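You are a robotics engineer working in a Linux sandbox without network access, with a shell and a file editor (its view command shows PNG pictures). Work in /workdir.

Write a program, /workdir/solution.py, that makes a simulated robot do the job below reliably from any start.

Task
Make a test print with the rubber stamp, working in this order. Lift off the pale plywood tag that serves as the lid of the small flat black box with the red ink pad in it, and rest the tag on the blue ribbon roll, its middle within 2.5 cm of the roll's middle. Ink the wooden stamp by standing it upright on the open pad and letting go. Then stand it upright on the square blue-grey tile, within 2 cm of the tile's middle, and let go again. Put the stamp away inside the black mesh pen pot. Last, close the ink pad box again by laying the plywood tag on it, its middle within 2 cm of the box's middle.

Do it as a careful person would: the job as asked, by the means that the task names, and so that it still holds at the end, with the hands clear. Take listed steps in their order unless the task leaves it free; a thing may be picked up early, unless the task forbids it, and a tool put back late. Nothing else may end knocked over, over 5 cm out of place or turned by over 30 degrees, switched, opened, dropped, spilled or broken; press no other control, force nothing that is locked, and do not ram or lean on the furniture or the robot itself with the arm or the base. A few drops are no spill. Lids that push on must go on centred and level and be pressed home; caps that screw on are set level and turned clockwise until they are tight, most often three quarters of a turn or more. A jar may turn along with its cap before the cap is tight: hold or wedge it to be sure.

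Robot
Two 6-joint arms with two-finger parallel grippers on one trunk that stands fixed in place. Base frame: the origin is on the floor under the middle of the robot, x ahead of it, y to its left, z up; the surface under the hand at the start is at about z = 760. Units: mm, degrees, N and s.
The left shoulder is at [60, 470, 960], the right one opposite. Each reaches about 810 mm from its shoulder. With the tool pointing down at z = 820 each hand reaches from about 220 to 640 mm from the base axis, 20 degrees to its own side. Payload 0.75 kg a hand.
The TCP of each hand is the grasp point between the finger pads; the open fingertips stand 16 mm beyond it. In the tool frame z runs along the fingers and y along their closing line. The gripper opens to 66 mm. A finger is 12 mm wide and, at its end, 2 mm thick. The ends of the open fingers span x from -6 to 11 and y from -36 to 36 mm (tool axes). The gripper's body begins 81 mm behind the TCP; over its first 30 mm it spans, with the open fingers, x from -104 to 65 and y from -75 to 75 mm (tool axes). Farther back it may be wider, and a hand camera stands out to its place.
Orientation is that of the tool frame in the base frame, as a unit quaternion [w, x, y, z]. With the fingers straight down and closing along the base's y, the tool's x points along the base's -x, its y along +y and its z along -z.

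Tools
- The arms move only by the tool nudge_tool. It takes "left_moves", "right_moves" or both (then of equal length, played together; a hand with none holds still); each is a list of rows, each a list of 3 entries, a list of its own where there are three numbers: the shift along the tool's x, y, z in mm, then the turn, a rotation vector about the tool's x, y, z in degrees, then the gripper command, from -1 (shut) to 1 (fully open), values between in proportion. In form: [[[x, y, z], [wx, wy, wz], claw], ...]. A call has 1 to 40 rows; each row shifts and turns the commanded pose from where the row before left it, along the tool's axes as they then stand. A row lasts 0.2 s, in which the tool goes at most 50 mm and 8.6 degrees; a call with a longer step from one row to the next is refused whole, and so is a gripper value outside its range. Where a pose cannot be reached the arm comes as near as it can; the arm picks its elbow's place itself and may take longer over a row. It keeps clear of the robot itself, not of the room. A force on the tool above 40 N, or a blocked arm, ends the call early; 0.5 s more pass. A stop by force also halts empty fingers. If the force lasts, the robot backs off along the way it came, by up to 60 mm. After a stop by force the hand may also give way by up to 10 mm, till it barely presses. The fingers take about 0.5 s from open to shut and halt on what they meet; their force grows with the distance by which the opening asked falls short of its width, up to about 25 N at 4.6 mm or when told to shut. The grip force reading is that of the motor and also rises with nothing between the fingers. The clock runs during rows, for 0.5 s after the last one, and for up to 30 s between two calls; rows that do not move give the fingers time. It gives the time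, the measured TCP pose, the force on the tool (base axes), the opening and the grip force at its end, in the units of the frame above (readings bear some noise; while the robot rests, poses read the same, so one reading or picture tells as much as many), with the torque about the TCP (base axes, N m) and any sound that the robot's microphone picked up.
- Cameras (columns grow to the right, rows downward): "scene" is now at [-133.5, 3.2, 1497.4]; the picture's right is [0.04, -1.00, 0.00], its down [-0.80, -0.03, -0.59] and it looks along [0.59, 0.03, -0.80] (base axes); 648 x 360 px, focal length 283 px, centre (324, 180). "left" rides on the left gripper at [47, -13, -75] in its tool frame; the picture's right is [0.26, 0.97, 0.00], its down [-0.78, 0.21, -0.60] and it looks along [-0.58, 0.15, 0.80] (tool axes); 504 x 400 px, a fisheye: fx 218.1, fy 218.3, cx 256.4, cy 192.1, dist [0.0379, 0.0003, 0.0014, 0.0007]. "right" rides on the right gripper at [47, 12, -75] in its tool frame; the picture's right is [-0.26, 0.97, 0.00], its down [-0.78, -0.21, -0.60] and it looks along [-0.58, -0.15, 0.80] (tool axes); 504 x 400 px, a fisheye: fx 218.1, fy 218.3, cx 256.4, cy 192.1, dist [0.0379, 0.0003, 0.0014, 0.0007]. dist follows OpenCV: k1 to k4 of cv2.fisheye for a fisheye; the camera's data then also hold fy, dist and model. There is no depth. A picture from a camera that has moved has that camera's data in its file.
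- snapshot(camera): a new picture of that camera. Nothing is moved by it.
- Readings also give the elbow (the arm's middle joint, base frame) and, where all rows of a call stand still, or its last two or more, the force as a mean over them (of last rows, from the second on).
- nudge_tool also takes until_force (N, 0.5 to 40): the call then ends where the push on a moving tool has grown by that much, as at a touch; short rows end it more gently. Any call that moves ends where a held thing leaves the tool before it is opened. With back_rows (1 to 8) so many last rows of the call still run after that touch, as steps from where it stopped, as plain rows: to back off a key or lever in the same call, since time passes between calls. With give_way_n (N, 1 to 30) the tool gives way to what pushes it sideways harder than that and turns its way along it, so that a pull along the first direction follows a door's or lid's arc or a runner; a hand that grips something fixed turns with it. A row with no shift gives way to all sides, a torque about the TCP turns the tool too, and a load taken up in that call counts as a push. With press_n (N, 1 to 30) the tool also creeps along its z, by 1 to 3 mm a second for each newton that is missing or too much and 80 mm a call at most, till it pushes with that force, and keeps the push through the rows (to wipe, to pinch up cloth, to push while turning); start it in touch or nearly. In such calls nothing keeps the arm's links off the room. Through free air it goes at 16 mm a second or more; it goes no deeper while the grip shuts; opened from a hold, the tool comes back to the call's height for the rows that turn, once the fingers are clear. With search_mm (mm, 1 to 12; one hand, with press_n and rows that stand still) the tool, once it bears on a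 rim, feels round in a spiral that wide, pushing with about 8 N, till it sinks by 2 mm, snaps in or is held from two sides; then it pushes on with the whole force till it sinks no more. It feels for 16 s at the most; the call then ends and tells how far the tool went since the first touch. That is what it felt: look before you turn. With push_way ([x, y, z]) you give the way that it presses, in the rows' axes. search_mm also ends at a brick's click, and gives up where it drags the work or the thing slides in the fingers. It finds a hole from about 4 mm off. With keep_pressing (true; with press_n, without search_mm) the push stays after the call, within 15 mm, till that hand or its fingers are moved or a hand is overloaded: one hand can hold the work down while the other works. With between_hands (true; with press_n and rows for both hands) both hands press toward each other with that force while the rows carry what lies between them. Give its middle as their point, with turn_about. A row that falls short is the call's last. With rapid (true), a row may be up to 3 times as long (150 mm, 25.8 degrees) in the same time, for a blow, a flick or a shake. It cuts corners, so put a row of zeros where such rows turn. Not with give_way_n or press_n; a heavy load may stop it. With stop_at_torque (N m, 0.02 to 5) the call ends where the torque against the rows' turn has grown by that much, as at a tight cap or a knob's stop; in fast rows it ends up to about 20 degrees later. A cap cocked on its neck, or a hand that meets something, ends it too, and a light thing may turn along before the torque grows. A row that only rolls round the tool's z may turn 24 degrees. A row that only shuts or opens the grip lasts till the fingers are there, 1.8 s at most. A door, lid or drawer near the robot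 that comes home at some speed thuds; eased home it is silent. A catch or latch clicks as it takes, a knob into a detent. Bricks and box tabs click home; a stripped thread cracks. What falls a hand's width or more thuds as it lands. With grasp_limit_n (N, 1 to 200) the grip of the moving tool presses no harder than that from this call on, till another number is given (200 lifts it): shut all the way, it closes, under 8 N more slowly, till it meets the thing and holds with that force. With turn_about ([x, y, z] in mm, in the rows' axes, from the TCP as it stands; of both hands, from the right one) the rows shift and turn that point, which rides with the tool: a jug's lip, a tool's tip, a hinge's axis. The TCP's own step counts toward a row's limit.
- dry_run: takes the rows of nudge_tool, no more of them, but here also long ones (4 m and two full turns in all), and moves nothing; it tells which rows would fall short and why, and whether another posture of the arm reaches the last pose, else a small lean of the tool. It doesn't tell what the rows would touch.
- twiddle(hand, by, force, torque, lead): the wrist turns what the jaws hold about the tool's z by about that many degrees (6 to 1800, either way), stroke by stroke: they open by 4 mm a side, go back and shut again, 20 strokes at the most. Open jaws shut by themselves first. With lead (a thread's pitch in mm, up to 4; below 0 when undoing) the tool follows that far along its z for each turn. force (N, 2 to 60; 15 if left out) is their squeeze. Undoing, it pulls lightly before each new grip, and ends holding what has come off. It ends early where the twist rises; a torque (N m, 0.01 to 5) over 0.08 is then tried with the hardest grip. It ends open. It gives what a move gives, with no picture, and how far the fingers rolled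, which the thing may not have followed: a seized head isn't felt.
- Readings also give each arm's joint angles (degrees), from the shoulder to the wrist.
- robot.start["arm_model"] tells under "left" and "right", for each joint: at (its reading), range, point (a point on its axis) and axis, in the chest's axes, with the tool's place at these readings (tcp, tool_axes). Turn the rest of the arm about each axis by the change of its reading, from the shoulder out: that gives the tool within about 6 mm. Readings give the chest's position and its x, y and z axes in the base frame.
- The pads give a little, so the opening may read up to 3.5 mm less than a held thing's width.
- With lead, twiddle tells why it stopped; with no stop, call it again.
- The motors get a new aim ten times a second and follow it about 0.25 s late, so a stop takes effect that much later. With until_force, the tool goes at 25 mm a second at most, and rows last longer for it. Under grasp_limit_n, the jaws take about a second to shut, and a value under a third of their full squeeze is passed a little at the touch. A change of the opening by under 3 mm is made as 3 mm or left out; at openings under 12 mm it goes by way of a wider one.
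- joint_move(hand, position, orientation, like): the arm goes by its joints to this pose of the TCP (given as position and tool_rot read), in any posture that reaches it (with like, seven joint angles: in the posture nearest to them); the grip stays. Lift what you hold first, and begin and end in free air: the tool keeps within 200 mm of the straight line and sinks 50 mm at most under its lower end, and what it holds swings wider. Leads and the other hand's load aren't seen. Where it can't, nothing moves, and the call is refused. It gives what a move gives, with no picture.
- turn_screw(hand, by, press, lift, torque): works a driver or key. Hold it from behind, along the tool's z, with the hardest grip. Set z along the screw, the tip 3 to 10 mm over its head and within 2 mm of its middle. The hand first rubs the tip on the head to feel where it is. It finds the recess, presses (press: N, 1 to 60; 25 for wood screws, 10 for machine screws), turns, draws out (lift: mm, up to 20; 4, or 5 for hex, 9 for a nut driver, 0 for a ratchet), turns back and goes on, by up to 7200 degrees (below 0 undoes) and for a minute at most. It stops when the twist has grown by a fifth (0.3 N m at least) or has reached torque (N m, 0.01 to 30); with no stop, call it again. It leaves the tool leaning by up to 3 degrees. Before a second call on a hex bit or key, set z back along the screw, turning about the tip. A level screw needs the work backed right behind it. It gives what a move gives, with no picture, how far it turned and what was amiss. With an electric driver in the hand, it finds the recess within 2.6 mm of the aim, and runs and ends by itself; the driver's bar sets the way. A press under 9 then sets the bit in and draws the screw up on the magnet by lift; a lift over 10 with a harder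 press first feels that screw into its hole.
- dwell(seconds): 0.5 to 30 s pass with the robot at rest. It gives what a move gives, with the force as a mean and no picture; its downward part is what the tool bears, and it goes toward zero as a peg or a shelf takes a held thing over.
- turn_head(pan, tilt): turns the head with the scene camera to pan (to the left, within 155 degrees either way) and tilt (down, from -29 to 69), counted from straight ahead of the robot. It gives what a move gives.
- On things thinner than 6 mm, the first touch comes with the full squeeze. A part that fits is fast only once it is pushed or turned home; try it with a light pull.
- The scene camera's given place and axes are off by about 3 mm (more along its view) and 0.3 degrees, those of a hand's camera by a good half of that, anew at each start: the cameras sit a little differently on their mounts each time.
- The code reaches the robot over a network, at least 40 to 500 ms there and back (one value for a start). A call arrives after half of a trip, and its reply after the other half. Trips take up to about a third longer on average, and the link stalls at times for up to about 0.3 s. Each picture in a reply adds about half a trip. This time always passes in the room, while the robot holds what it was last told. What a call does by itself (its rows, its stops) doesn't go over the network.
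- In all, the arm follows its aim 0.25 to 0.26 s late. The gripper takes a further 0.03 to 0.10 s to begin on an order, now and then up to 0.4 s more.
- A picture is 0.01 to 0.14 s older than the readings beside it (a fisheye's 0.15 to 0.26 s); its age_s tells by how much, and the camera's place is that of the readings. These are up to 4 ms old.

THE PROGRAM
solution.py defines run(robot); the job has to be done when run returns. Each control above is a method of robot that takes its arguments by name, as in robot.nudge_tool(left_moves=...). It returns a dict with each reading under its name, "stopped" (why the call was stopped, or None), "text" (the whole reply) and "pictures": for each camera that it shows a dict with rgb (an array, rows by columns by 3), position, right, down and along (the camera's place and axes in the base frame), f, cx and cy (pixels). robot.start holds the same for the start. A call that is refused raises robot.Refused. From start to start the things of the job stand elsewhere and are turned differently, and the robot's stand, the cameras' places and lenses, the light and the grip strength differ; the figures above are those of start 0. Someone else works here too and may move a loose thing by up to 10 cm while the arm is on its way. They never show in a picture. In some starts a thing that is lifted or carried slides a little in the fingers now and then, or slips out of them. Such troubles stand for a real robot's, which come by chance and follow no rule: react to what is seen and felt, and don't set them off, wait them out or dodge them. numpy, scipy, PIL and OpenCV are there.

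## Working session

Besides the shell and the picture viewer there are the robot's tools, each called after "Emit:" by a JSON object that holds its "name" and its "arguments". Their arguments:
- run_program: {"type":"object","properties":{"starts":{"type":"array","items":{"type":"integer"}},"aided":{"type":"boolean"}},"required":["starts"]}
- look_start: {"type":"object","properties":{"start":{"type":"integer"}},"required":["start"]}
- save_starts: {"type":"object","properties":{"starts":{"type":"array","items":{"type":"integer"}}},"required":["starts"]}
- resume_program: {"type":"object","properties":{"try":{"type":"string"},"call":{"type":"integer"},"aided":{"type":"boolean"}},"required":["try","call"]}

Start 0 reads:
clock: 0.0
left_position: [288.1, 37.9, 1042.9]
left_tool_rot: [-0.003, 0.001, 1.0, 0.006]
left_contact_force: [0.9, -0.1, 0.0]
left_moment: [0.0, -0.01, 0.01]
left_finger_gap: 66.0
left_grip_force: 0.0
left_joint angles: [62.2, 28.4, 0.0, 52.6, 0.0, 99.9, 62.1]
left_elbow: [151.0, 297.0, 1196.0]
right_position: [397.9, -250.1, 1044.5]
right_tool_rot: [-0.005, -0.001, 1.0, -0.002]
right_contact_force: [0.2, -1.1, -0.2]
right_moment: [0.01, 0.0, 0.02]
right_finger_gap: 66.0
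right_grip_force: 0.1
right_joint angles: [33.0, 9.0, 0.0, 81.6, 0.1, 90.1, 32.8]
right_elbow: [149.0, -412.1, 1246.9]
chest position: [0.1, 0.0, 960.0]
chest axes: [[1.0, 0.0, 0.0], [0.0, 1.0, 0.0], [0.0, 0.0, 1.0]]
head pan, tilt: [2.5, 53.6]
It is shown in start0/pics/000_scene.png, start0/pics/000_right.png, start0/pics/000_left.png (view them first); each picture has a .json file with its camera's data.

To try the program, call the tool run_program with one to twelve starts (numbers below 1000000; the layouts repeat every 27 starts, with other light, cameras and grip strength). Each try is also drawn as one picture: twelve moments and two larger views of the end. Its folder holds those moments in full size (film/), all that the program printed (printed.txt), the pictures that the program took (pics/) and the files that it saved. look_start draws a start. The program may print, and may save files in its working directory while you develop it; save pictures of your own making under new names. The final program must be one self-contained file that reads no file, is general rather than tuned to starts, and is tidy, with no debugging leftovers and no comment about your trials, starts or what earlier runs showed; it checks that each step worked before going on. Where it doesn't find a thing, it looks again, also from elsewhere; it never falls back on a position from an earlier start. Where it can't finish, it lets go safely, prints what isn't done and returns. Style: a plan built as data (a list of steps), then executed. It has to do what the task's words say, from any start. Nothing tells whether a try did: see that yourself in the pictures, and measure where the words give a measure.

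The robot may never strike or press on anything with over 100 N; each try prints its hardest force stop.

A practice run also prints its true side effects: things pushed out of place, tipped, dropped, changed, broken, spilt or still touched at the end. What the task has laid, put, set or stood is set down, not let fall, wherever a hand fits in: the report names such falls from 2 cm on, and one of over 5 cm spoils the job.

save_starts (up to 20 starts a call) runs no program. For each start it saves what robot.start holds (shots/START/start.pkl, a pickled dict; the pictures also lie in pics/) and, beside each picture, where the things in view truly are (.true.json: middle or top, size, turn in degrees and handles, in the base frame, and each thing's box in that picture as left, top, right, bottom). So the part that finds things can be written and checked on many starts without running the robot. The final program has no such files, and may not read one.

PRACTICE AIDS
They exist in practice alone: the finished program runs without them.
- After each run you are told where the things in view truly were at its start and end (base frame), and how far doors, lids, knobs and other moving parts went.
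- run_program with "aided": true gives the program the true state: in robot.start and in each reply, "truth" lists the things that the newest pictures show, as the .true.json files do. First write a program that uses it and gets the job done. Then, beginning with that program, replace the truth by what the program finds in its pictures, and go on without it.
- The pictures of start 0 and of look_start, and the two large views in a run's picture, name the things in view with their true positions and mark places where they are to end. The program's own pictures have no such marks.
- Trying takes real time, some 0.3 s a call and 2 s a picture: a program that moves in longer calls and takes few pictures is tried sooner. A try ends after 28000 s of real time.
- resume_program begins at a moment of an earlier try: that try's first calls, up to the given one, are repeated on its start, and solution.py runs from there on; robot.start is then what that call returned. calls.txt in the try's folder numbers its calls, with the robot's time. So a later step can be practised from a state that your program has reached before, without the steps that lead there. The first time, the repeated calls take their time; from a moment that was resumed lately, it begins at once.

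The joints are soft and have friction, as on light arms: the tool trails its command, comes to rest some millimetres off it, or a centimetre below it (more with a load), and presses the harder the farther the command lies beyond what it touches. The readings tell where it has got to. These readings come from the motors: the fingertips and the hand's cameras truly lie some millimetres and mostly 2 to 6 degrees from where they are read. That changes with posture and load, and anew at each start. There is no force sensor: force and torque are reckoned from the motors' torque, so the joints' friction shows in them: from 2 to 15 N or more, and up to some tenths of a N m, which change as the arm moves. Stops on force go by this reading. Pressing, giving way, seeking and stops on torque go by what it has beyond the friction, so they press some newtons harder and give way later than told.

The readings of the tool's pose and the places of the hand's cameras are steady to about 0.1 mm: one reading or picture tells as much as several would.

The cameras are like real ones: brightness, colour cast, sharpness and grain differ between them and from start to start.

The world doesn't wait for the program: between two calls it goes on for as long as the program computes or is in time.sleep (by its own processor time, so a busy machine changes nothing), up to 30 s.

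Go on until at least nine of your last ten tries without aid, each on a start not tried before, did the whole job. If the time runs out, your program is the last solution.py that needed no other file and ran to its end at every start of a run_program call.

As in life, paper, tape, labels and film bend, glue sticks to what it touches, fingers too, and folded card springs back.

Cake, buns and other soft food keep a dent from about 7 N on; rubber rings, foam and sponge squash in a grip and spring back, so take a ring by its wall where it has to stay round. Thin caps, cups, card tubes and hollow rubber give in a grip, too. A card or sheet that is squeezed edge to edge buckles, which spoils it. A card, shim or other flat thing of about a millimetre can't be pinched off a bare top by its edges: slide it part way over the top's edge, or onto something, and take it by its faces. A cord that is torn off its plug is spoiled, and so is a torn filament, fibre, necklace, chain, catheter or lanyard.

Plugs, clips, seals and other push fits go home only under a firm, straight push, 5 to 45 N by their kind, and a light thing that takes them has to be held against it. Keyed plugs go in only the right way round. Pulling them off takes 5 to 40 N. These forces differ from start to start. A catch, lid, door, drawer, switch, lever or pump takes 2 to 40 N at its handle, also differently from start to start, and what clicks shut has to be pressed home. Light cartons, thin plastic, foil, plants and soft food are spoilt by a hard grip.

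```bash
cd /workdir; ls -laR . | head -50; cat start0/pics/*.json; python3 -c "import cv2, scipy, numpy; print(cv2.__version__, scipy.__version__, numpy.__version__)"; nproc; free -g
```

```text
.:
total 16
drwxr-xr-x  4 agent agent 4096 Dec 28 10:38 .
drwxr-xr-x 22 root  root  4096 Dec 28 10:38 ..
drwxr-xr-x  2 agent agent 4096 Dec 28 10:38 pics
drwxr-xr-x  3 agent agent 4096 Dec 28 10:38 start0

./pics:
total 8
drwxr-xr-x 2 agent agent 4096 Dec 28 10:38 .
drwxr-xr-x 4 agent agent 4096 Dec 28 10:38 ..

./start0:
total 12
drwxr-xr-x 3 agent agent 4096 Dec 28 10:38 .
drwxr-xr-x 4 agent agent 4096 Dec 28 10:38 ..
drwxr-xr-x 2 agent agent 4096 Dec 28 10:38 pics

./start0/pics:
total 984
drwxr-xr-x 2 agent agent   4096 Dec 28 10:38 .
drwxr-xr-x 3 agent agent   4096 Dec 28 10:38 ..
-rw-r--r-- 1 agent agent    269 Jan  1  1970 000_left.json
-rw-r--r-- 1 agent agent 320157 Jan  1  1970 000_left.png
-rw-r--r-- 1 agent agent    272 Jan  1  1970 000_right.json
-rw-r--r-- 1 agent agent 328090 Jan  1  1970 000_right.png
-rw-r--r-- 1 agent agent    195 Jan  1  1970 000_scene.json
-rw-r--r-- 1 agent agent 330063 Jan  1  1970 000_scene.png
{"position": [241.7, 25.8, 1118.4], "right": [-0.2571, 0.9663, 0.0136], "down": [0.7793, 0.199, 0.5942], "along": [0.5714, 0.1633, -0.8043], "f": 218.1, "cx": 256.4, "cy": 192.1, "fy": 218.3, "dist": [0.0379, 0.0003, 0.0014, 0.0007], "model": "fisheye", "age_s": 0.216}{"position": [351.5, -236.6, 1119.9], "right": [0.2518, 0.9678, -0.0076], "down": [0.7827, -0.199, 0.5897], "along": [0.5691, -0.1544, -0.8076], "f": 218.1, "cx": 256.4, "cy": 192.1, "fy": 218.3, "dist": [0.0379, 0.0003, 0.0014, 0.0007], "model": "fisheye", "age_s": 0.17}{"position": [-133.5, 3.2, 1497.4], "right": [0.0429, -0.9991, 0.0], "down": [-0.8036, -0.0345, -0.5941], "along": [0.5936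, 0.0255, -0.8044], "f": 282.8, "cx": 324.0, "cy": 180.0, "age_s": 0.101}4.12.0 1.16.1 2.3.5
2
               total        used        free      shared  buff/cache   available
Mem:               3           0           3           0           0           3
Swap:              0           0           0
```

View /workdir/start0/pics/000_scene.png

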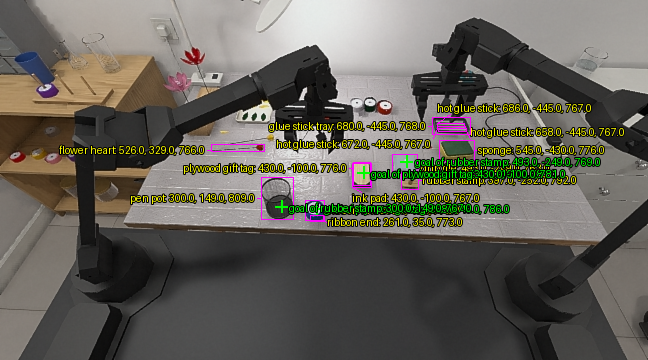

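View /workdir/start0/pics/000_right.png

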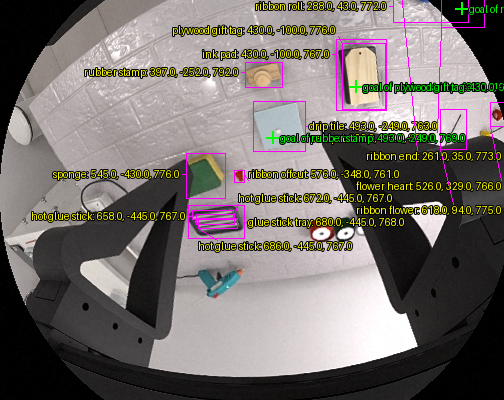

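View /workdir/start0/pics/000_left.png

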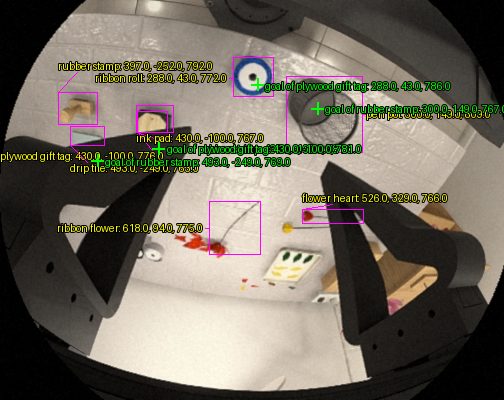

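Emit:
{"name": "save_starts", "arguments": {"starts": [0,1,2,3,4,5,6,7,8,9,10,11,12,13,14,15,16,17,18,19]}}

```text
shots/0: start.pkl, pics/000_scene.true.json, pics/000_right.true.json, pics/000_left.true.json
shots/1: start.pkl, pics/000_scene.true.json, pics/000_right.true.json, pics/000_left.true.json
shots/2: start.pkl, pics/000_scene.true.json, pics/000_right.true.json, pics/000_left.true.json
shots/3: start.pkl, pics/000_scene.true.json, pics/000_right.true.json, pics/000_left.true.json
shots/4: start.pkl, pics/000_scene.true.json, pics/000_right.true.json, pics/000_left.true.json
shots/5: start.pkl, pics/000_scene.true.json, pics/000_right.true.json, pics/000_left.true.json
shots/6: start.pkl, pics/000_scene.true.json, pics/000_right.true.json, pics/000_left.true.json
shots/7: start.pkl, pics/000_scene.true.json, pics/000_right.true.json, pics/000_left.true.json
shots/8: start.pkl, pics/000_scene.true.json, pics/000_right.true.json, pics/000_left.true.json
shots/9: start.pkl, pics/000_scene.true.json, pics/000_right.true.json, pics/000_left.true.json
shots/10: start.pkl, pics/000_scene.true.json, pics/000_right.true.json, pics/000_left.true.json
shots/11: start.pkl, pics/000_scene.true.json, pics/000_right.true.json, pics/000_left.true.json
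shots/12: start.pkl, pics/000_scene.true.json, pics/000_right.true.json, pics/000_left.true.json
shots/13: start.pkl, pics/000_scene.true.json, pics/000_right.true.json, pics/000_left.true.json
shots/14: start.pkl, pics/000_scene.true.json, pics/000_right.true.json, pics/000_left.true.json
shots/15: start.pkl, pics/000_scene.true.json, pics/000_right.true.json, pics/000_left.true.json
shots/16: start.pkl, pics/000_scene.true.json, pics/000_right.true.json, pics/000_left.true.json
shots/17: start.pkl, pics/000_scene.true.json, pics/000_right.true.json, pics/000_left.true.json
shots/18: start.pkl, pics/000_scene.true.json, pics/000_right.true.json, pics/000_left.true.json
shots/19: start.pkl, pics/000_scene.true.json, pics/000_right.true.json, pics/000_left.true.json
```

Emit:
{"name": "save_starts", "arguments": {"starts": [20,21,22,23,24,25,26,27,28,29,30,31,32,33,34,35,36,37,38,39]}}

```text
shots/20: start.pkl, pics/000_scene.true.json, pics/000_right.true.json, pics/000_left.true.json
shots/21: start.pkl, pics/000_scene.true.json, pics/000_right.true.json, pics/000_left.true.json
shots/22: start.pkl, pics/000_scene.true.json, pics/000_right.true.json, pics/000_left.true.json
shots/23: start.pkl, pics/000_scene.true.json, pics/000_right.true.json, pics/000_left.true.json
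shots/24: start.pkl, pics/000_scene.true.json, pics/000_right.true.json, pics/000_left.true.json
shots/25: start.pkl, pics/000_scene.true.json, pics/000_right.true.json, pics/000_left.true.json
shots/26: start.pkl, pics/000_scene.true.json, pics/000_right.true.json, pics/000_left.true.json
shots/27: start.pkl, pics/000_scene.true.json, pics/000_right.true.json, pics/000_left.true.json
shots/28: start.pkl, pics/000_scene.true.json, pics/000_right.true.json, pics/000_left.true.json
shots/29: start.pkl, pics/000_scene.true.json, pics/000_right.true.json, pics/000_left.true.json
shots/30: start.pkl, pics/000_scene.true.json, pics/000_right.true.json, pics/000_left.true.json
shots/31: start.pkl, pics/000_scene.true.json, pics/000_right.true.json, pics/000_left.true.json
shots/32: start.pkl, pics/000_scene.true.json, pics/000_right.true.json, pics/000_left.true.json
shots/33: start.pkl, pics/000_scene.true.json, pics/000_right.true.json, pics/000_left.true.json
shots/34: start.pkl, pics/000_scene.true.json, pics/000_right.true.json, pics/000_left.true.json
shots/35: start.pkl, pics/000_scene.true.json, pics/000_right.true.json, pics/000_left.true.json
shots/36: start.pkl, pics/000_scene.true.json, pics/000_right.true.json, pics/000_left.true.json
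shots/37: start.pkl, pics/000_scene.true.json, pics/000_right.true.json, pics/000_left.true.json
shots/38: start.pkl, pics/000_scene.true.json, pics/000_right.true.json, pics/000_left.true.json
shots/39: start.pkl, pics/000_scene.true.json, pics/000_right.true.json, pics/000_left.true.json
```

```bash
cd /workdir; ls -la shots/0 shots/0/pics; cat shots/0/pics/000_scene.true.json; echo; python3 -c "
import pickle, numpy as np
s=pickle.load(open('shots/0/start.pkl','rb'))
for k,v in s.items():
    if k=='pictures':
        for c,p in v.items():
            print(c,{a:(b.shape if hasattr(b,'shape') and b.ndim==3 else b) for a,b in p.items()})
    else: print(k, ':', v)
"
```

```text
shots/0:
total 1884
drwxr-xr-x  3 agent agent    4096 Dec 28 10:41 .
drwxr-xr-x 42 agent agent    4096 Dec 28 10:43 ..
drwxr-xr-x  2 agent agent    4096 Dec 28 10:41 pics
-rw-r--r--  1 agent agent 1914371 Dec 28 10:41 start.pkl

shots/0/pics:
total 960
drwxr-xr-x 2 agent agent   4096 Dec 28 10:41 .
drwxr-xr-x 3 agent agent   4096 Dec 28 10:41 ..
-rw-r--r-- 1 agent agent    269 Jan  1  1970 000_left.json
-rw-r--r-- 1 agent agent 316919 Jan  1  1970 000_left.png
-rw-r--r-- 1 agent agent   2748 Jan  1  1970 000_left.true.json
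-rw-r--r-- 1 agent agent    272 Jan  1  1970 000_right.json
-rw-r--r-- 1 agent agent 310110 Jan  1  1970 000_right.png
-rw-r--r-- 1 agent agent   2952 Jan  1  1970 000_right.true.json
-rw-r--r-- 1 agent agent    195 Jan  1  1970 000_scene.json
-rw-r--r-- 1 agent agent 315932 Jan  1  1970 000_scene.png
-rw-r--r-- 1 agent agent   2900 Jan  1  1970 000_scene.true.json
{"time_s": 0.0, "things": [{"name": "plywood gift tag", "centre": [430.0, -100.0, 776.0], "size": [90.0, 50.0, 3.0], "yaw": 0.0, "tilt": 0, "foot_top_z": [775.0, 778.0], "box": [353, 162, 370, 185]}, {"name": "ribbon roll", "centre": [288.0, 43.0, 772.0], "size": [57.0, 57.0, 25.0], "yaw": 159.0, "tilt": 0, "foot_top_z": [760.0, 785.0], "box": [305, 200, 324, 220]}, {"name": "rubber stamp", "centre": [397.0, -252.0, 792.0], "size": [50.0, 26.0, 65.0], "yaw": -90.0, "tilt": 0, "foot_top_z": [760.0, 825.0], "box": [401, 172, 418, 189]}, {"name": "ink pad", "centre": [430.0, -100.0, 767.0], "size": [90.0, 60.0, 15.0], "yaw": 0.0, "tilt": 0, "foot_top_z": [760.0, 775.0], "box": [352, 163, 371, 187]}, {"name": "drip tile", "centre": [493.0, -249.0, 763.0], "size": [75.0, 75.0, 6.0], "yaw": -180.0, "tilt": 0, "foot_top_z": [760.0, 766.0], "box": [392, 154, 417, 172]}, {"name": "pen pot", "centre": [300.0, 149.0, 809.0], "size": [80.0, 80.0, 98.0], "yaw": -162.0, "tilt": 0, "foot_top_z": [760.0, 858.0], "box": [261, 177, 293, 219]}, {"name": "ribbon end", "centre": [261.0, 35.0, 773.0], "corners": [[268.0, 17.0, 785.0], [261.0, 53.0, 760.0], [261.0, 53.0, 779.0], [267.0, 17.0, 760.0]], "top_z": 785.0, "own_corners": [[261.0, 53.0, 760.0], [267.0, 17.0, 760.0], [268.0, 17.0, 785.0], [261.0, 53.0, 785.0]], "lies_open": 0.18, "box": [310, 215, 323, 221]}, {"name": "ribbon offcut", "centre": [576.0, -348.0, 761.0], "corners":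 [[590.0, -353.0, 761.0], [588.0, -345.0, 761.0], [560.0, -338.0, 762.0], [566.0, -358.0, 762.0]], "top_z": 762.0, "own_corners": [[560.0, -338.0, 762.0], [566.0, -358.0, 762.0], [590.0, -353.0, 761.0], [588.0, -345.0, 761.0]], "lies_open": 1.0}, {"name": "sponge", "centre": [545.0, -430.0, 776.0], "corners": [[581.0, -470.0, 763.0], [568.0, -381.0, 763.0], [509.0, -390.0, 777.0], [522.0, -479.0, 789.0]], "top_z": 792.0, "box": [439, 140, 474, 161]}, {"name": "hot glue stick", "centre": [658.0, -445.0, 767.0], "size": [7.0, 7.0, 100.0], "yaw": 0.0, "tilt": 90, "foot_top_z": [763.0, 772.0], "box": [438, 128, 466, 131]}, {"name": "hot glue stick", "centre": [672.0, -445.0, 767.0], "size": [7.0, 7.0, 100.0], "yaw": 0.0, "tilt": 90, "foot_top_z": [763.0, 772.0], "box": [437, 126, 465, 128]}, {"name": "glue stick tray", "centre": [680.0, -445.0, 768.0], "size": [125.0, 75.0, 16.0], "yaw": -90.0, "tilt": 0, "foot_top_z": [760.0, 776.0], "box": [432, 117, 470, 134]}, {"name": "hot glue stick", "centre": [686.0, -445.0, 767.0], "size": [7.0, 7.0, 100.0], "yaw": 0.0, "tilt": 90, "foot_top_z": [763.0, 772.0], "box": [437, 123, 464, 126]}, {"name": "flower heart", "centre": [526.0, 329.0, 766.0], "size": [23.0, 23.0, 184.0], "yaw": -7.0, "tilt": 87, "foot_top_z": [747.0, 786.0], "box": [211, 144, 264, 151]}, {"name": "ribbon flower", "centre": [618.0, 94.0, 775.0], "size": [79.0, 184.0, 30.0], "yaw": -90.0, "tilt": 0, "foot_top_z": [760.0, 790.0]}]}
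stopped : None
text : clock: 0.0
left_position: [288.1, 37.9, 1042.9]
left_tool_rot: [-0.003, 0.001, 1.0, 0.006]
left_contact_force: [0.9, -0.1, 0.0]
left_moment: [0.0, -0.01, 0.01]
left_finger_gap: 66.0
left_grip_force: 0.0
left_joint angles: [62.2, 28.4, 0.0, 52.6, 0.0, 99.9, 62.1]
left_elbow: [151.0, 297.0, 1196.0]
right_position: [397.9, -250.1, 1044.5]
right_tool_rot: [-0.005, -0.001, 1.0, -0.002]
right_contact_force: [0.2, -1.1, -0.2]
right_moment: [0.01, 0.0, 0.02]
right_finger_gap: 66.0
right_grip_force: 0.1
right_joint angles: [33.0, 9.0, 0.0, 81.6, 0.1, 90.1, 32.8]
right_elbow: [149.0, -412.1, 1246.9]
chest position: [0.1, 0.0, 960.0]
chest axes: [[1.0, 0.0, 0.0], [0.0, 1.0, 0.0], [0.0, 0.0, 1.0]]
head pan, tilt: [2.5, 53.6]
clock : 0.0
left_position : [288.1, 37.9, 1042.9]
left_tool_rot : [-0.003, 0.001, 1.0, 0.006]
left_contact_force : [0.9, -0.1, 0.0]
left_moment : [0.0, -0.01, 0.01]
left_finger_gap : 66.0
left_grip_force : 0.0
left_joint angles : [62.2, 28.4, 0.0, 52.6, 0.0, 99.9, 62.1]
left_elbow : [151.0, 297.0, 1196.0]
right_position : [397.9, -250.1, 1044.5]
right_tool_rot : [-0.005, -0.001, 1.0, -0.002]
right_contact_force : [0.2, -1.1, -0.2]
right_moment : [0.01, 0.0, 0.02]
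right_finger_gap : 66.0
right_grip_force : 0.1
right_joint angles : [33.0, 9.0, 0.0, 81.6, 0.1, 90.1, 32.8]
right_elbow : [149.0, -412.1, 1246.9]
chest position : [0.1, 0.0, 960.0]
chest axes : [[1.0, 0.0, 0.0], [0.0, 1.0, 0.0], [0.0, 0.0, 1.0]]
head pan, tilt : [2.5, 53.6]
scene {'position': array([-133.5,    3.2, 1497.4]), 'right': array([ 0.0429, -0.9991,  0.    ]), 'down': array([-0.8036, -0.0345, -0.5941]), 'along': array([ 0.5936,  0.0255, -0.8044]), 'f': 282.8, 'cx': 324.0, 'cy': 180.0, 'age_s': 0.101, 'rgb': (360, 648, 3)}
right {'position': array([ 351.5, -236.6, 1119.9]), 'right': array([ 0.2518,  0.9678, -0.0076]), 'down': array([ 0.7827, -0.199 ,  0.5897]), 'along': array([ 0.5691, -0.1544, -0.8076]), 'f': 218.1, 'cx': 256.4, 'cy': 192.1, 'fy': 218.3, 'dist': array([0.0379, 0.0003, 0.0014, 0.0007]), 'model': 'fisheye', 'age_s': 0.17, 'rgb': (400, 504, 3)}
left {'position': array([ 241.7,   25.8, 1118.4]), 'right': array([-0.2571,  0.9663,  0.0136]), 'down': array([0.7793, 0.199 , 0.5942]), 'along': array([ 0.5714,  0.1633, -0.8043]), 'f': 218.1, 'cx': 256.4, 'cy': 192.1, 'fy': 218.3, 'dist': array([0.0379, 0.0003, 0.0014, 0.0007]), 'model': 'fisheye', 'age_s': 0.216, 'rgb': (400, 504, 3)}
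arm_model : {'left': {'at': [62.2, 28.4, 0.0, 52.56, 0.02, 99.86, 62.09], 'range': [[-175.0, 175.0], [-104.0, 70.0], [0.0, 0.0], [2.0, 178.0], [-175.0, 175.0], [-105.0, 126.0], [-175.0, 175.0]], 'point': [[60.0, 470.0, -48.0], [60.0, 470.0, 0.0], [60.0, 470.0, 0.0], [151.0, 297.5, 235.6], [243.1, 122.7, 267.0], [289.2, 35.4, 282.7], [288.5, 36.7, 178.0]], 'axis': [[0.0, 0.0, -1.0], [0.8845, 0.4664, 0.0], [0.0, 0.0, 0.0], [0.8845, 0.4664, 0.0], [-0.4607, 0.8736, -0.1571], [0.8846, 0.4664, -0.0003], [0.007, -0.0125, 0.9999]], 'slides': [False, False, False, False, False, False, False], 'tcp': [287.9, 37.9, 83.0], 'tool_axes': [[-1.0, 0.0011, 0.0062], [0.0011, 0.9999, 0.0125], [-0.0062, 0.0125, -0.9999]]}, 'right': {'at': [33.03, 8.96, 0.0, 81.59, 0.09, 90.13, 32.85], 'range': [[-175.0, 175.0], [-104.0, 70.0], [0.0, 0.0], [2.0, 178.0], [-175.0, 175.0], [-105.0, 126.0], [-175.0, 175.0]], 'point': [[60.0, -470.0, -48.1], [60.0, -470.0, 0.0], [60.0, -470.0, 0.0], [148.5, -412.5, 287.1], [316.2, -303.5, 285.1], [400.0, -249.0, 284.2], [398.9, -249.5, 179.5]], 'axis': [[0.0, 0.0, 1.0], [-0.545, 0.8384, 0.0], [0.0, 0.0, 0.0], [-0.545, 0.8384, 0.0], [0.8384, 0.545, -0.0096], [-0.545, 0.8384, 0.0016], [-0.0108, -0.0051, -0.9999]], 'slides': [False, False, False, False, False, False, False], 'tcp': [397.9, -250.0, 84.5], 'tool_axes': [[-0.9999, -0.0023, 0.01], [-0.0024, 1.0, -0.0051], [-0.01, -0.0051, -0.9999]]}}
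```

```bash
cd /workdir; cat > summ.py <<'E'
import json,glob,pickle,numpy as np
names=['plywood gift tag','ink pad','rubber stamp','drip tile','ribbon roll','pen pot']
for s in range(40):
    T={}
    for c in ['scene','left','right']:
        for t in json.load(open(f'shots/{s}/pics/000_{c}.true.json'))['things']:
            T.setdefault(t['name'],t)
    st=pickle.load(open(f'shots/{s}/start.pkl','rb'))
    print(s,' | '.join(f"{n[:8]} {[int(v) for v in T[n]['centre']]} {int(T[n]['yaw'])}" if n in T else n+' none' for n in names))
    print('     ',[ [int(v) for v in T[n]['size']] for n in names if n in T], st['left_position'],st['right_position'],st['head pan, tilt'],st['chest position'],st['pictures']['scene']['position'],st['pictures']['scene']['f'])
E
python3 summ.py
```

```text
0 plywood  [430, -100, 776] 0 | ink pad [430, -100, 767] 0 | rubber s [397, -252, 792] -90 | drip til [493, -249, 763] -180 | ribbon r [288, 43, 772] 159 | pen pot [300, 149, 809] -162
      [[90, 50, 3], [90, 60, 15], [50, 26, 65], [75, 75, 6], [57, 57, 25], [80, 80, 98]] [288.1, 37.9, 1042.9] [397.9, -250.1, 1044.5] [2.5, 53.6] [0.1, 0.0, 960.0] [-133.5    3.2 1497.4] 282.8
1 plywood  [430, -50, 776] 0 | ink pad [430, -50, 767] 0 | rubber s [273, -156, 792] -90 | drip til [410, -278, 763] 90 | ribbon r [260, 37, 772] -167 | pen pot [422, 104, 809] -2
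      [[90, 50, 3], [90, 60, 15], [50, 26, 65], [75, 75, 6], [57, 57, 25], [80, 80, 98]] [342.6, 91.9, 1043.8] [311.2, -168.9, 1102.2] [-22.6, 62.0] [-0.2, -0.3, 960.0] [-147.6  -24.7 1487.3] 224.6
2 plywood  [430, -50, 776] 0 | ink pad [430, -50, 767] 0 | rubber s [378, -117, 792] -90 | drip til [558, -222, 763] 142 | ribbon r [292, -52, 772] -92 | pen pot [376, 104, 809] -48
      [[90, 50, 3], [90, 60, 15], [50, 26, 65], [75, 75, 6], [57, 57, 25], [80, 80, 98]] [342.3, 93.0, 1043.0] [365.7, -203.7, 1044.4] [-23.8, 53.7] [-0.1, -0.1, 960.1] [-139.8  -29.6 1497.3] 235.5
3 plywood  [430, -50, 776] 0 | ink pad [430, -50, 767] 0 | rubber s [257, -195, 792] -90 | drip til [565, -217, 763] 76 | ribbon r [337, -67, 772] 5 | pen pot [423, 138, 809] -68
      [[90, 50, 3], [90, 60, 15], [50, 26, 65], [75, 75, 6], [57, 57, 25], [80, 80, 98]] [286.3, 47.6, 1042.7] [302.4, -184.6, 1097.9] [2.2, 53.7] [-0.1, -0.0, 960.0] [-133.6    2.9 1497.2] 262.4
4 plywood  [430, 0, 776] 0 | ink pad [430, 0, 767] 0 | rubber s [274, -156, 792] -90 | drip til [411, -110, 763] 109 | ribbon r [269, 128, 772] -149 | pen pot [453, 97, 809] -27
      [[90, 50, 3], [90, 60, 15], [50, 26, 65], [75, 75, 6], [57, 57, 25], [80, 80, 98]] [272.0, 101.1, 1077.9] [260.4, -128.0, 1081.6] [-19.9, 53.2] [0.1, -0.1, 959.9] [-137.5  -25.1 1497.8] 238.3
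5 plywood  [430, -150, 776] 0 | ink pad [430, -150, 767] 0 | rubber s [301, -210, 792] -90 | drip til [579, -249, 763] -108 | ribbon r [274, -11, 772] -101 | pen pot [386, 112, 809] 170
      [[90, 50, 3], [90, 60, 15], [50, 26, 65], [75, 75, 6], [57, 57, 25], [80, 80, 98]] [287.8, 35.4, 1043.2] [289.6, -204.3, 1105.2] [2.2, 43.3] [-0.0, -0.0, 960.0] [-124.5    3.2 1511.4] 217.0
6 plywood  [430, -50, 776] 0 | ink pad [430, -50, 767] 0 | rubber s [333, -138, 792] -90 | drip til [451, -133, 763] -178 | ribbon r [277, 105, 772] 130 | pen pot [435, 227, 809] 127
      [[90, 50, 3], [90, 60, 15], [50, 26, 65], [75, 75, 6], [57, 57, 25], [80, 80, 98]] [339.4, 102.7, 1042.5] [263.8, -121.2, 1074.4] [1.9, 58.4] [0.0, 0.0, 959.8] [-138.6    2.3 1491.4] 251.2
7 plywood  [430, 50, 776] 0 | ink pad [430, 50, 767] 0 | rubber s [241, -89, 792] -90 | drip til [368, -144, 763] 18 | ribbon r [269, 42, 772] 5 | pen pot [352, 261, 809] -14
      [[90, 50, 3], [90, 60, 15], [50, 26, 65], [75, 75, 6], [57, 57, 25], [80, 80, 98]] [320.5, 151.3, 1044.2] [334.3, -116.5, 1043.3] [6.6, 47.7] [0.1, -0.1, 960.0] [-128.5    9.2 1505.2] 250.6
8 plywood  [430, -50, 776] 0 | ink pad [430, -50, 767] 0 | rubber s [370, -178, 792] -90 | drip til [464, -181, 763] -134 | ribbon r [292, 28, 772] -163 | pen pot [380, 171, 809] -109
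      [[90, 50, 3], [90, 60, 15], [50, 26, 65], [75, 75, 6], [57, 57, 25], [80, 80, 98]] [277.0, 87.6, 1078.0] [343.0, -239.4, 1099.2] [-13.8, 51.0] [0.1, 0.1, 959.9] [-133.2  -18.1 1500.7] 292.1
9 plywood  [430, 50, 776] 0 | ink pad [430, 50, 767] 0 | rubber s [327, -77, 792] -90 | drip til [499, -64, 763] -36 | ribbon r [295, 114, 772] -79 | pen pot [438, 308, 809] 45
      [[90, 50, 3], [90, 60, 15], [50, 26, 65], [75, 75, 6], [57, 57, 25], [80, 80, 98]] [341.9, 241.4, 1043.9] [345.0, -80.4, 1043.3] [21.8, 60.0] [0.1, 0.0, 960.0] [-145.1   24.7 1489.5] 253.1
10 plywood  [430, -100, 776] 0 | ink pad [430, -100, 767] 0 | rubber s [410, -195, 792] -90 | drip til [582, -218, 763] -80 | ribbon r [266, 50, 772] 175 | pen pot [429, 94, 809] -80
      [[90, 50, 3], [90, 60, 15], [50, 26, 65], [75, 75, 6], [57, 57, 25], [80, 80, 98]] [284.1, 59.7, 1042.1] [305.6, -179.2, 1102.3] [8.4, 53.5] [0.1, -0.0, 959.9] [-134.2   10.7 1497.5] 273.7
11 plywood  [430, 0, 776] 0 | ink pad [430, 0, 767] 0 | rubber s [323, -88, 792] -90 | drip til [378, -198, 763] 84 | ribbon r [253, 60, 772] -84 | pen pot [380, 207, 809] -139
      [[90, 50, 3], [90, 60, 15], [50, 26, 65], [75, 75, 6], [57, 57, 25], [80, 80, 98]] [263.5, 121.6, 1088.2] [331.0, -125.4, 1043.5] [-15.1, 57.8] [0.0, 0.0, 960.2] [-140.4  -17.9 1492.1] 292.2
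12 plywood  [430, -150, 776] 0 | ink pad [430, -150, 767] 0 | rubber s [303, -206, 792] -90 | drip til [549, -226, 763] 70 | ribbon r [301, -107, 772] -50 | pen pot [345, 127, 809] -5
      [[90, 50, 3], [90, 60, 15], [50, 26, 65], [75, 75, 6], [57, 57, 25], [80, 80, 98]] [286.0, 45.7, 1068.6] [405.9, -369.2, 1104.0] [-15.3, 61.8] [0.1, -0.1, 960.2] [-144.7  -17.1 1487.5] 280.3
13 plywood  [430, 50, 776] 0 | ink pad [430, 50, 767] 0 | rubber s [378, -145, 792] -90 | drip til [506, -103, 763] -120 | ribbon r [307, 105, 772] -57 | pen pot [440, 281, 809] -135
      [[90, 50, 3], [90, 60, 15], [50, 26, 65], [75, 75, 6], [57, 57, 25], [80, 80, 98]] [352.0, 226.7, 1078.6] [328.2, -133.4, 1044.2] [8.6, 59.0] [-0.1, -0.2, 960.0] [-140.    10.1 1490.7] 273.9
14 plywood  [430, -50, 776] 0 | ink pad [430, -50, 767] 0 | rubber s [267, -93, 792] -90 | drip til [485, -227, 763] 154 | ribbon r [269, 87, 772] 150 | pen pot [379, 76, 809] -48
      [[90, 50, 3], [90, 60, 15], [50, 26, 65], [75, 75, 6], [57, 57, 25], [80, 80, 98]] [270.0, 106.8, 1102.0] [314.1, -164.4, 1108.3] [-9.6, 66.4] [0.0, 0.1, 959.9] [-148.9   -9.9 1482.6] 215.0
15 plywood  [430, 50, 776] 0 | ink pad [430, 50, 767] 0 | rubber s [362, -133, 792] -90 | drip til [533, 4, 763] -86 | ribbon r [309, 88, 772] 63 | pen pot [432, 315, 809] -56
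      [[90, 50, 3], [90, 60, 15], [50, 26, 65], [75, 75, 6], [57, 57, 25], [80, 80, 98]] [365.0, 205.9, 1044.1] [341.4, -94.0, 1042.7] [0.9, 55.0] [0.1, -0.1, 960.0] [-1.3500e+02  1.2000e+00  1.4955e+03] 257.8
16 plywood  [430, -50, 776] 0 | ink pad [430, -50, 767] 0 | rubber s [322, -202, 792] -90 | drip til [423, -227, 763] -77 | ribbon r [329, 55, 772] -51 | pen pot [451, 182, 809] -143
      [[90, 50, 3], [90, 60, 15], [50, 26, 65], [75, 75, 6], [57, 57, 25], [80, 80, 98]] [283.4, 61.9, 1043.4] [305.5, -179.8, 1102.1] [9.4, 51.1] [-0.1, 0.1, 960.2] [-132.1   12.4 1500.6] 299.1
17 plywood  [430, -50, 776] 0 | ink pad [430, -50, 767] 0 | rubber s [333, -207, 792] -90 | drip til [585, -229, 763] 36 | ribbon r [300, -49, 772] 169 | pen pot [374, 156, 809] -166
      [[90, 50, 3], [90, 60, 15], [50, 26, 65], [75, 75, 6], [57, 57, 25], [80, 80, 98]] [340.6, 97.4, 1042.7] [294.3, -198.0, 1098.4] [13.5, 54.8] [-0.0, 0.1, 960.1] [-136.6   16.9 1495.9] 271.4
18 plywood  [430, 0, 776] 0 | ink pad [430, 0, 767] 0 | rubber s [363, -166, 792] -90 | drip til [461, -168, 763] 38 | ribbon r [301, 67, 772] -12 | pen pot [377, 277, 809] -172
      [[90, 50, 3], [90, 60, 15], [50, 26, 65], [75, 75, 6], [57, 57, 25], [80, 80, 98]] [268.8, 109.7, 1065.8] [324.7, -141.5, 1044.5] [22.2, 47.1] [0.1, 0.0, 960.0] [-133.3   30.2 1506.1] 298.2
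19 plywood  [430, 0, 776] 0 | ink pad [430, 0, 767] 0 | rubber s [338, -57, 792] -90 | drip til [391, -260, 763] 53 | ribbon r [322, 58, 772] -73 | pen pot [441, 184, 809] 47
      [[90, 50, 3], [90, 60, 15], [50, 26, 65], [75, 75, 6], [57, 57, 25], [80, 80, 98]] [333.7, 119.3, 1043.4] [365.8, -202.7, 1044.4] [-6.4, 56.0] [0.0, 0.0, 960.2] [-136.4   -8.  1494.3] 251.7
20 plywood  [430, 0, 776] 0 | ink pad [430, 0, 767] 0 | rubber s [331, -84, 792] -90 | drip til [360, -177, 763] 179 | ribbon r [273, 117, 772] 146 | pen pot [378, 203, 809] -169
      [[90, 50, 3], [90, 60, 15], [50, 26, 65], [75, 75, 6], [57, 57, 25], [80, 80, 98]] [332.1, 123.3, 1043.0] [322.3, -146.6, 1044.7] [6.5, 62.5] [0.1, 0.1, 959.8] [-143.7    7.2 1486.7] 278.3
21 plywood  [430, 50, 776] 0 | ink pad [430, 50, 767] 0 | rubber s [364, -124, 792] -90 | drip til [558, 0, 763] -101 | ribbon r [279, 50, 772] -21 | pen pot [359, 270, 809] 145
      [[90, 50, 3], [90, 60, 15], [50, 26, 65], [75, 75, 6], [57, 57, 25], [80, 80, 98]] [349.5, 230.4, 1077.9] [338.8, -103.4, 1043.6] [17.0, 62.2] [-0.0, -0.1, 960.0] [-145.8   18.8 1487. ] 262.0
22 plywood  [430, -50, 776] 0 | ink pad [430, -50, 767] 0 | rubber s [345, -117, 792] -90 | drip til [355, -252, 763] -103 | ribbon r [259, -30, 772] -26 | pen pot [415, 78, 809] -49
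      [[90, 50, 3], [90, 60, 15], [50, 26, 65], [75, 75, 6], [57, 57, 25], [80, 80, 98]] [284.0, 59.2, 1042.7] [312.6, -166.6, 1071.7] [-12.2, 47.0] [0.0, -0.1, 960.0] [-129.1  -16.8 1506.2] 237.1
23 plywood  [430, -50, 776] 0 | ink pad [430, -50, 767] 0 | rubber s [250, -186, 792] -90 | drip til [465, -234, 763] 81 | ribbon r [332, -81, 772] 148 | pen pot [417, 64, 809] 164
      [[90, 50, 3], [90, 60, 15], [50, 26, 65], [75, 75, 6], [57, 57, 25], [80, 80, 98]] [284.5, 54.6, 1042.6] [287.3, -207.3, 1125.6] [-12.8, 50.9] [0.1, -0.2, 959.9] [-132.7  -16.9 1500.9] 273.7
24 plywood  [430, 0, 776] 0 | ink pad [430, 0, 767] 0 | rubber s [381, -211, 792] -90 | drip til [463, -221, 763] 6 | ribbon r [282, -29, 772] -158 | pen pot [356, 272, 809] -12
      [[90, 50, 3], [90, 60, 15], [50, 26, 65], [75, 75, 6], [57, 57, 25], [80, 80, 98]] [341.4, 96.0, 1044.0] [326.9, -136.7, 1043.6] [7.3, 62.1] [-0.1, 0.2, 960.4] [-143.3    8.2 1487.1] 224.1
25 plywood  [430, 50, 776] 0 | ink pad [430, 50, 767] 0 | rubber s [301, -54, 792] -90 | drip til [461, -152, 763] -146 | ribbon r [363, 137, 772] 162 | pen pot [423, 259, 809] -136
      [[90, 50, 3], [90, 60, 15], [50, 26, 65], [75, 75, 6], [57, 57, 25], [80, 80, 98]] [359.0, 214.7, 1043.8] [282.4, -67.4, 1095.5] [-10.5, 61.4] [0.1, 0.1, 960.1] [-143.   -11.8 1488. ] 255.6
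26 plywood  [430, 50, 776] 0 | ink pad [430, 50, 767] 0 | rubber s [278, -62, 792] -90 | drip til [419, -71, 763] -67 | ribbon r [299, 70, 772] 23 | pen pot [407, 165, 809] -12
      [[90, 50, 3], [90, 60, 15], [50, 26, 65], [75, 75, 6], [57, 57, 25], [80, 80, 98]] [302.0, 185.5, 1109.1] [333.4, -119.4, 1043.5] [12.1, 59.0] [-0.0, 0.2, 959.9] [-140.6   14.2 1490.8] 258.0
27 plywood  [430, -100, 776] 0 | ink pad [430, -100, 767] 0 | rubber s [397, -252, 792] -90 | drip til [493, -249, 763] -180 | ribbon r [288, 43, 772] 159 | pen pot [300, 149, 809] -162
      [[90, 50, 3], [90, 60, 15], [50, 26, 65], [75, 75, 6], [57, 57, 25], [80, 80, 98]] [286.3, 46.9, 1042.6] [296.6, -193.0, 1094.4] [12.3, 61.8] [-0.0, 0.0, 960.1] [-143.8   13.8 1487.5] 258.8
28 plywood  [430, -50, 776] 0 | ink pad [430, -50, 767] 0 | rubber s [273, -156, 792] -90 | drip til [410, -278, 763] 90 | ribbon r [260, 37, 772] -167 | pen pot [422, 104, 809] -2
      [[90, 50, 3], [90, 60, 15], [50, 26, 65], [75, 75, 6], [57, 57, 25], [80, 80, 98]] [343.5, 89.1, 1043.6] [311.1, -169.5, 1091.1] [-1.3, 49.1] [-0.1, -0.0, 959.9] [-129.1   -1.8 1503.2] 221.2
29 plywood  [430, -50, 776] 0 | ink pad [430, -50, 767] 0 | rubber s [378, -117, 792] -90 | drip til [558, -222, 763] 142 | ribbon r [292, -52, 772] -91 | pen pot [376, 104, 809] -48
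      [[90, 50, 3], [90, 60, 15], [50, 26, 65], [75, 75, 6], [57, 57, 25], [80, 80, 98]] [282.2, 67.3, 1065.3] [343.9, -238.0, 1044.8] [14.2, 44.9] [-0.0, -0.0, 959.9] [-128.1   19.9 1509.1] 256.8
30 plywood  [430, -50, 776] 0 | ink pad [430, -50, 767] 0 | rubber s [257, -195, 792] -90 | drip til [565, -217, 763] 76 | ribbon r [337, -67, 772] 5 | pen pot [423, 138, 809] -68
      [[90, 50, 3], [90, 60, 15], [50, 26, 65], [75, 75, 6], [57, 57, 25], [80, 80, 98]] [287.5, 39.1, 1042.6] [360.4, -258.7, 1045.1] [4.7, 57.0] [-0.1, -0.1, 959.9] [-137.3    5.8 1493.1] 260.8
31 plywood  [430, 0, 776] 0 | ink pad [430, 0, 767] 0 | rubber s [274, -156, 792] -90 | drip til [411, -110, 763] 109 | ribbon r [269, 128, 772] -149 | pen pot [453, 97, 809] -27
      [[90, 50, 3], [90, 60, 15], [50, 26, 65], [75, 75, 6], [57, 57, 25], [80, 80, 98]] [276.8, 86.8, 1077.5] [271.2, -103.0, 1082.9] [-15.6, 62.2] [-0.1, 0.0, 960.1] [-145.3  -17.2 1487. ] 226.4
32 plywood  [430, -150, 776] 0 | ink pad [430, -150, 767] 0 | rubber s [301, -210, 792] -90 | drip til [579, -249, 763] -108 | ribbon r [274, -11, 772] -101 | pen pot [386, 112, 809] 170
      [[90, 50, 3], [90, 60, 15], [50, 26, 65], [75, 75, 6], [57, 57, 25], [80, 80, 98]] [288.4, 30.8, 1042.9] [315.8, -274.7, 1092.6] [2.4, 48.6] [-0.1, 0.0, 960.1] [-128.8    3.4 1504.1] 296.1
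33 plywood  [430, -50, 776] 0 | ink pad [430, -50, 767] 0 | rubber s [333, -138, 792] -90 | drip til [451, -133, 763] -178 | ribbon r [277, 105, 772] 130 | pen pot [435, 227, 809] 127
      [[90, 50, 3], [90, 60, 15], [50, 26, 65], [75, 75, 6], [57, 57, 25], [80, 80, 98]] [338.5, 105.0, 1042.8] [383.7, -222.3, 1044.1] [8.8, 54.0] [0.0, 0.0, 960.2] [-134.7   11.3 1496.9] 292.4
34 plywood  [430, 50, 776] 0 | ink pad [430, 50, 767] 0 | rubber s [241, -89, 792] -90 | drip til [368, -144, 763] 18 | ribbon r [269, 42, 772] 5 | pen pot [352, 261, 809] -14
      [[90, 50, 3], [90, 60, 15], [50, 26, 65], [75, 75, 6], [57, 57, 25], [80, 80, 98]] [326.5, 137.8, 1044.0] [342.6, -89.0, 1043.1] [6.3, 54.9] [0.1, -0.0, 959.9] [-135.2    8.  1495.7] 243.0
35 plywood  [430, -50, 776] 0 | ink pad [430, -50, 767] 0 | rubber s [370, -178, 792] -90 | drip til [464, -181, 763] -134 | ribbon r [292, 28, 772] -163 | pen pot [380, 171, 809] -109
      [[90, 50, 3], [90, 60, 15], [50, 26, 65], [75, 75, 6], [57, 57, 25], [80, 80, 98]] [328.3, 133.3, 1043.9] [348.9, -231.0, 1044.3] [-12.6, 55.5] [0.0, -0.1, 959.9] [-137.1  -15.5 1495. ] 254.4
36 plywood  [430, 50, 776] 0 | ink pad [430, 50, 767] 0 | rubber s [327, -77, 792] -90 | drip til [499, -64, 763] -36 | ribbon r [295, 114, 772] -79 | pen pot [438, 308, 809] 45
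      [[90, 50, 3], [90, 60, 15], [50, 26, 65], [75, 75, 6], [57, 57, 25], [80, 80, 98]] [313.5, 165.7, 1098.1] [281.6, -69.3, 1084.6] [31.7, 48.9] [-0.2, -0.1, 960.0] [-140.6   41.1 1503.6] 232.3
37 plywood  [430, -100, 776] 0 | ink pad [430, -100, 767] 0 | rubber s [410, -195, 792] -90 | drip til [582, -218, 763] -80 | ribbon r [266, 50, 772] 175 | pen pot [429, 94, 809] -80
      [[90, 50, 3], [90, 60, 15], [50, 26, 65], [75, 75, 6], [57, 57, 25], [80, 80, 98]] [287.5, 40.9, 1041.9] [336.1, -249.8, 1098.5] [-2.1, 59.1] [-0.1, -0.1, 960.1] [-139.4   -2.4 1490.6] 280.1
38 plywood  [430, 0, 776] 0 | ink pad [430, 0, 767] 0 | rubber s [323, -88, 792] -90 | drip til [378, -198, 763] 84 | ribbon r [253, 60, 772] -84 | pen pot [380, 207, 809] -139
      [[90, 50, 3], [90, 60, 15], [50, 26, 65], [75, 75, 6], [57, 57, 25], [80, 80, 98]] [317.8, 156.8, 1043.9] [317.1, -158.0, 1067.2] [18.8, 52.4] [0.3, -0.1, 960.0] [-136.3   24.1 1498.9] 254.3
39 plywood  [430, -150, 776] 0 | ink pad [430, -150, 767] 0 | rubber s [303, -206, 792] -90 | drip til [549, -226, 763] 70 | ribbon r [301, -107, 772] -50 | pen pot [345, 127, 809] -5
      [[90, 50, 3], [90, 60, 15], [50, 26, 65], [75, 75, 6], [57, 57, 25], [80, 80, 98]] [284.7, 53.3, 1043.0] [418.3, -303.7, 1044.5] [-20.9, 48.1] [0.1, 0.1, 959.9] [-133.5  -28.1 1504.6] 273.2
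```

```bash
cd /workdir; mkdir -p v; python3 -c "
import cv2,numpy as np
ims=[cv2.imread(f'shots/{s}/pics/000_scene.png') for s in range(12)]
cv2.imwrite('v/m0.png',np.vstack([np.hstack(ims[i*3:i*3+3]) for i in range(4)]))
im=cv2.imread('shots/0/pics/000_scene.png')[60:260,100:560]
cv2.imwrite('v/z0.png',cv2.resize(im,None,fx=4,fy=4,interpolation=cv2.INTER_CUBIC))
a=cv2.imread('shots/0/pics/000_left.png');b=cv2.imread('shots/0/pics/000_right.png')
cv2.imwrite('v/z1.png',cv2.resize(np.hstack([a,b]),None,fx=2,fy=2,interpolation=cv2.INTER_CUBIC))
"
```

```text
(no output)
```

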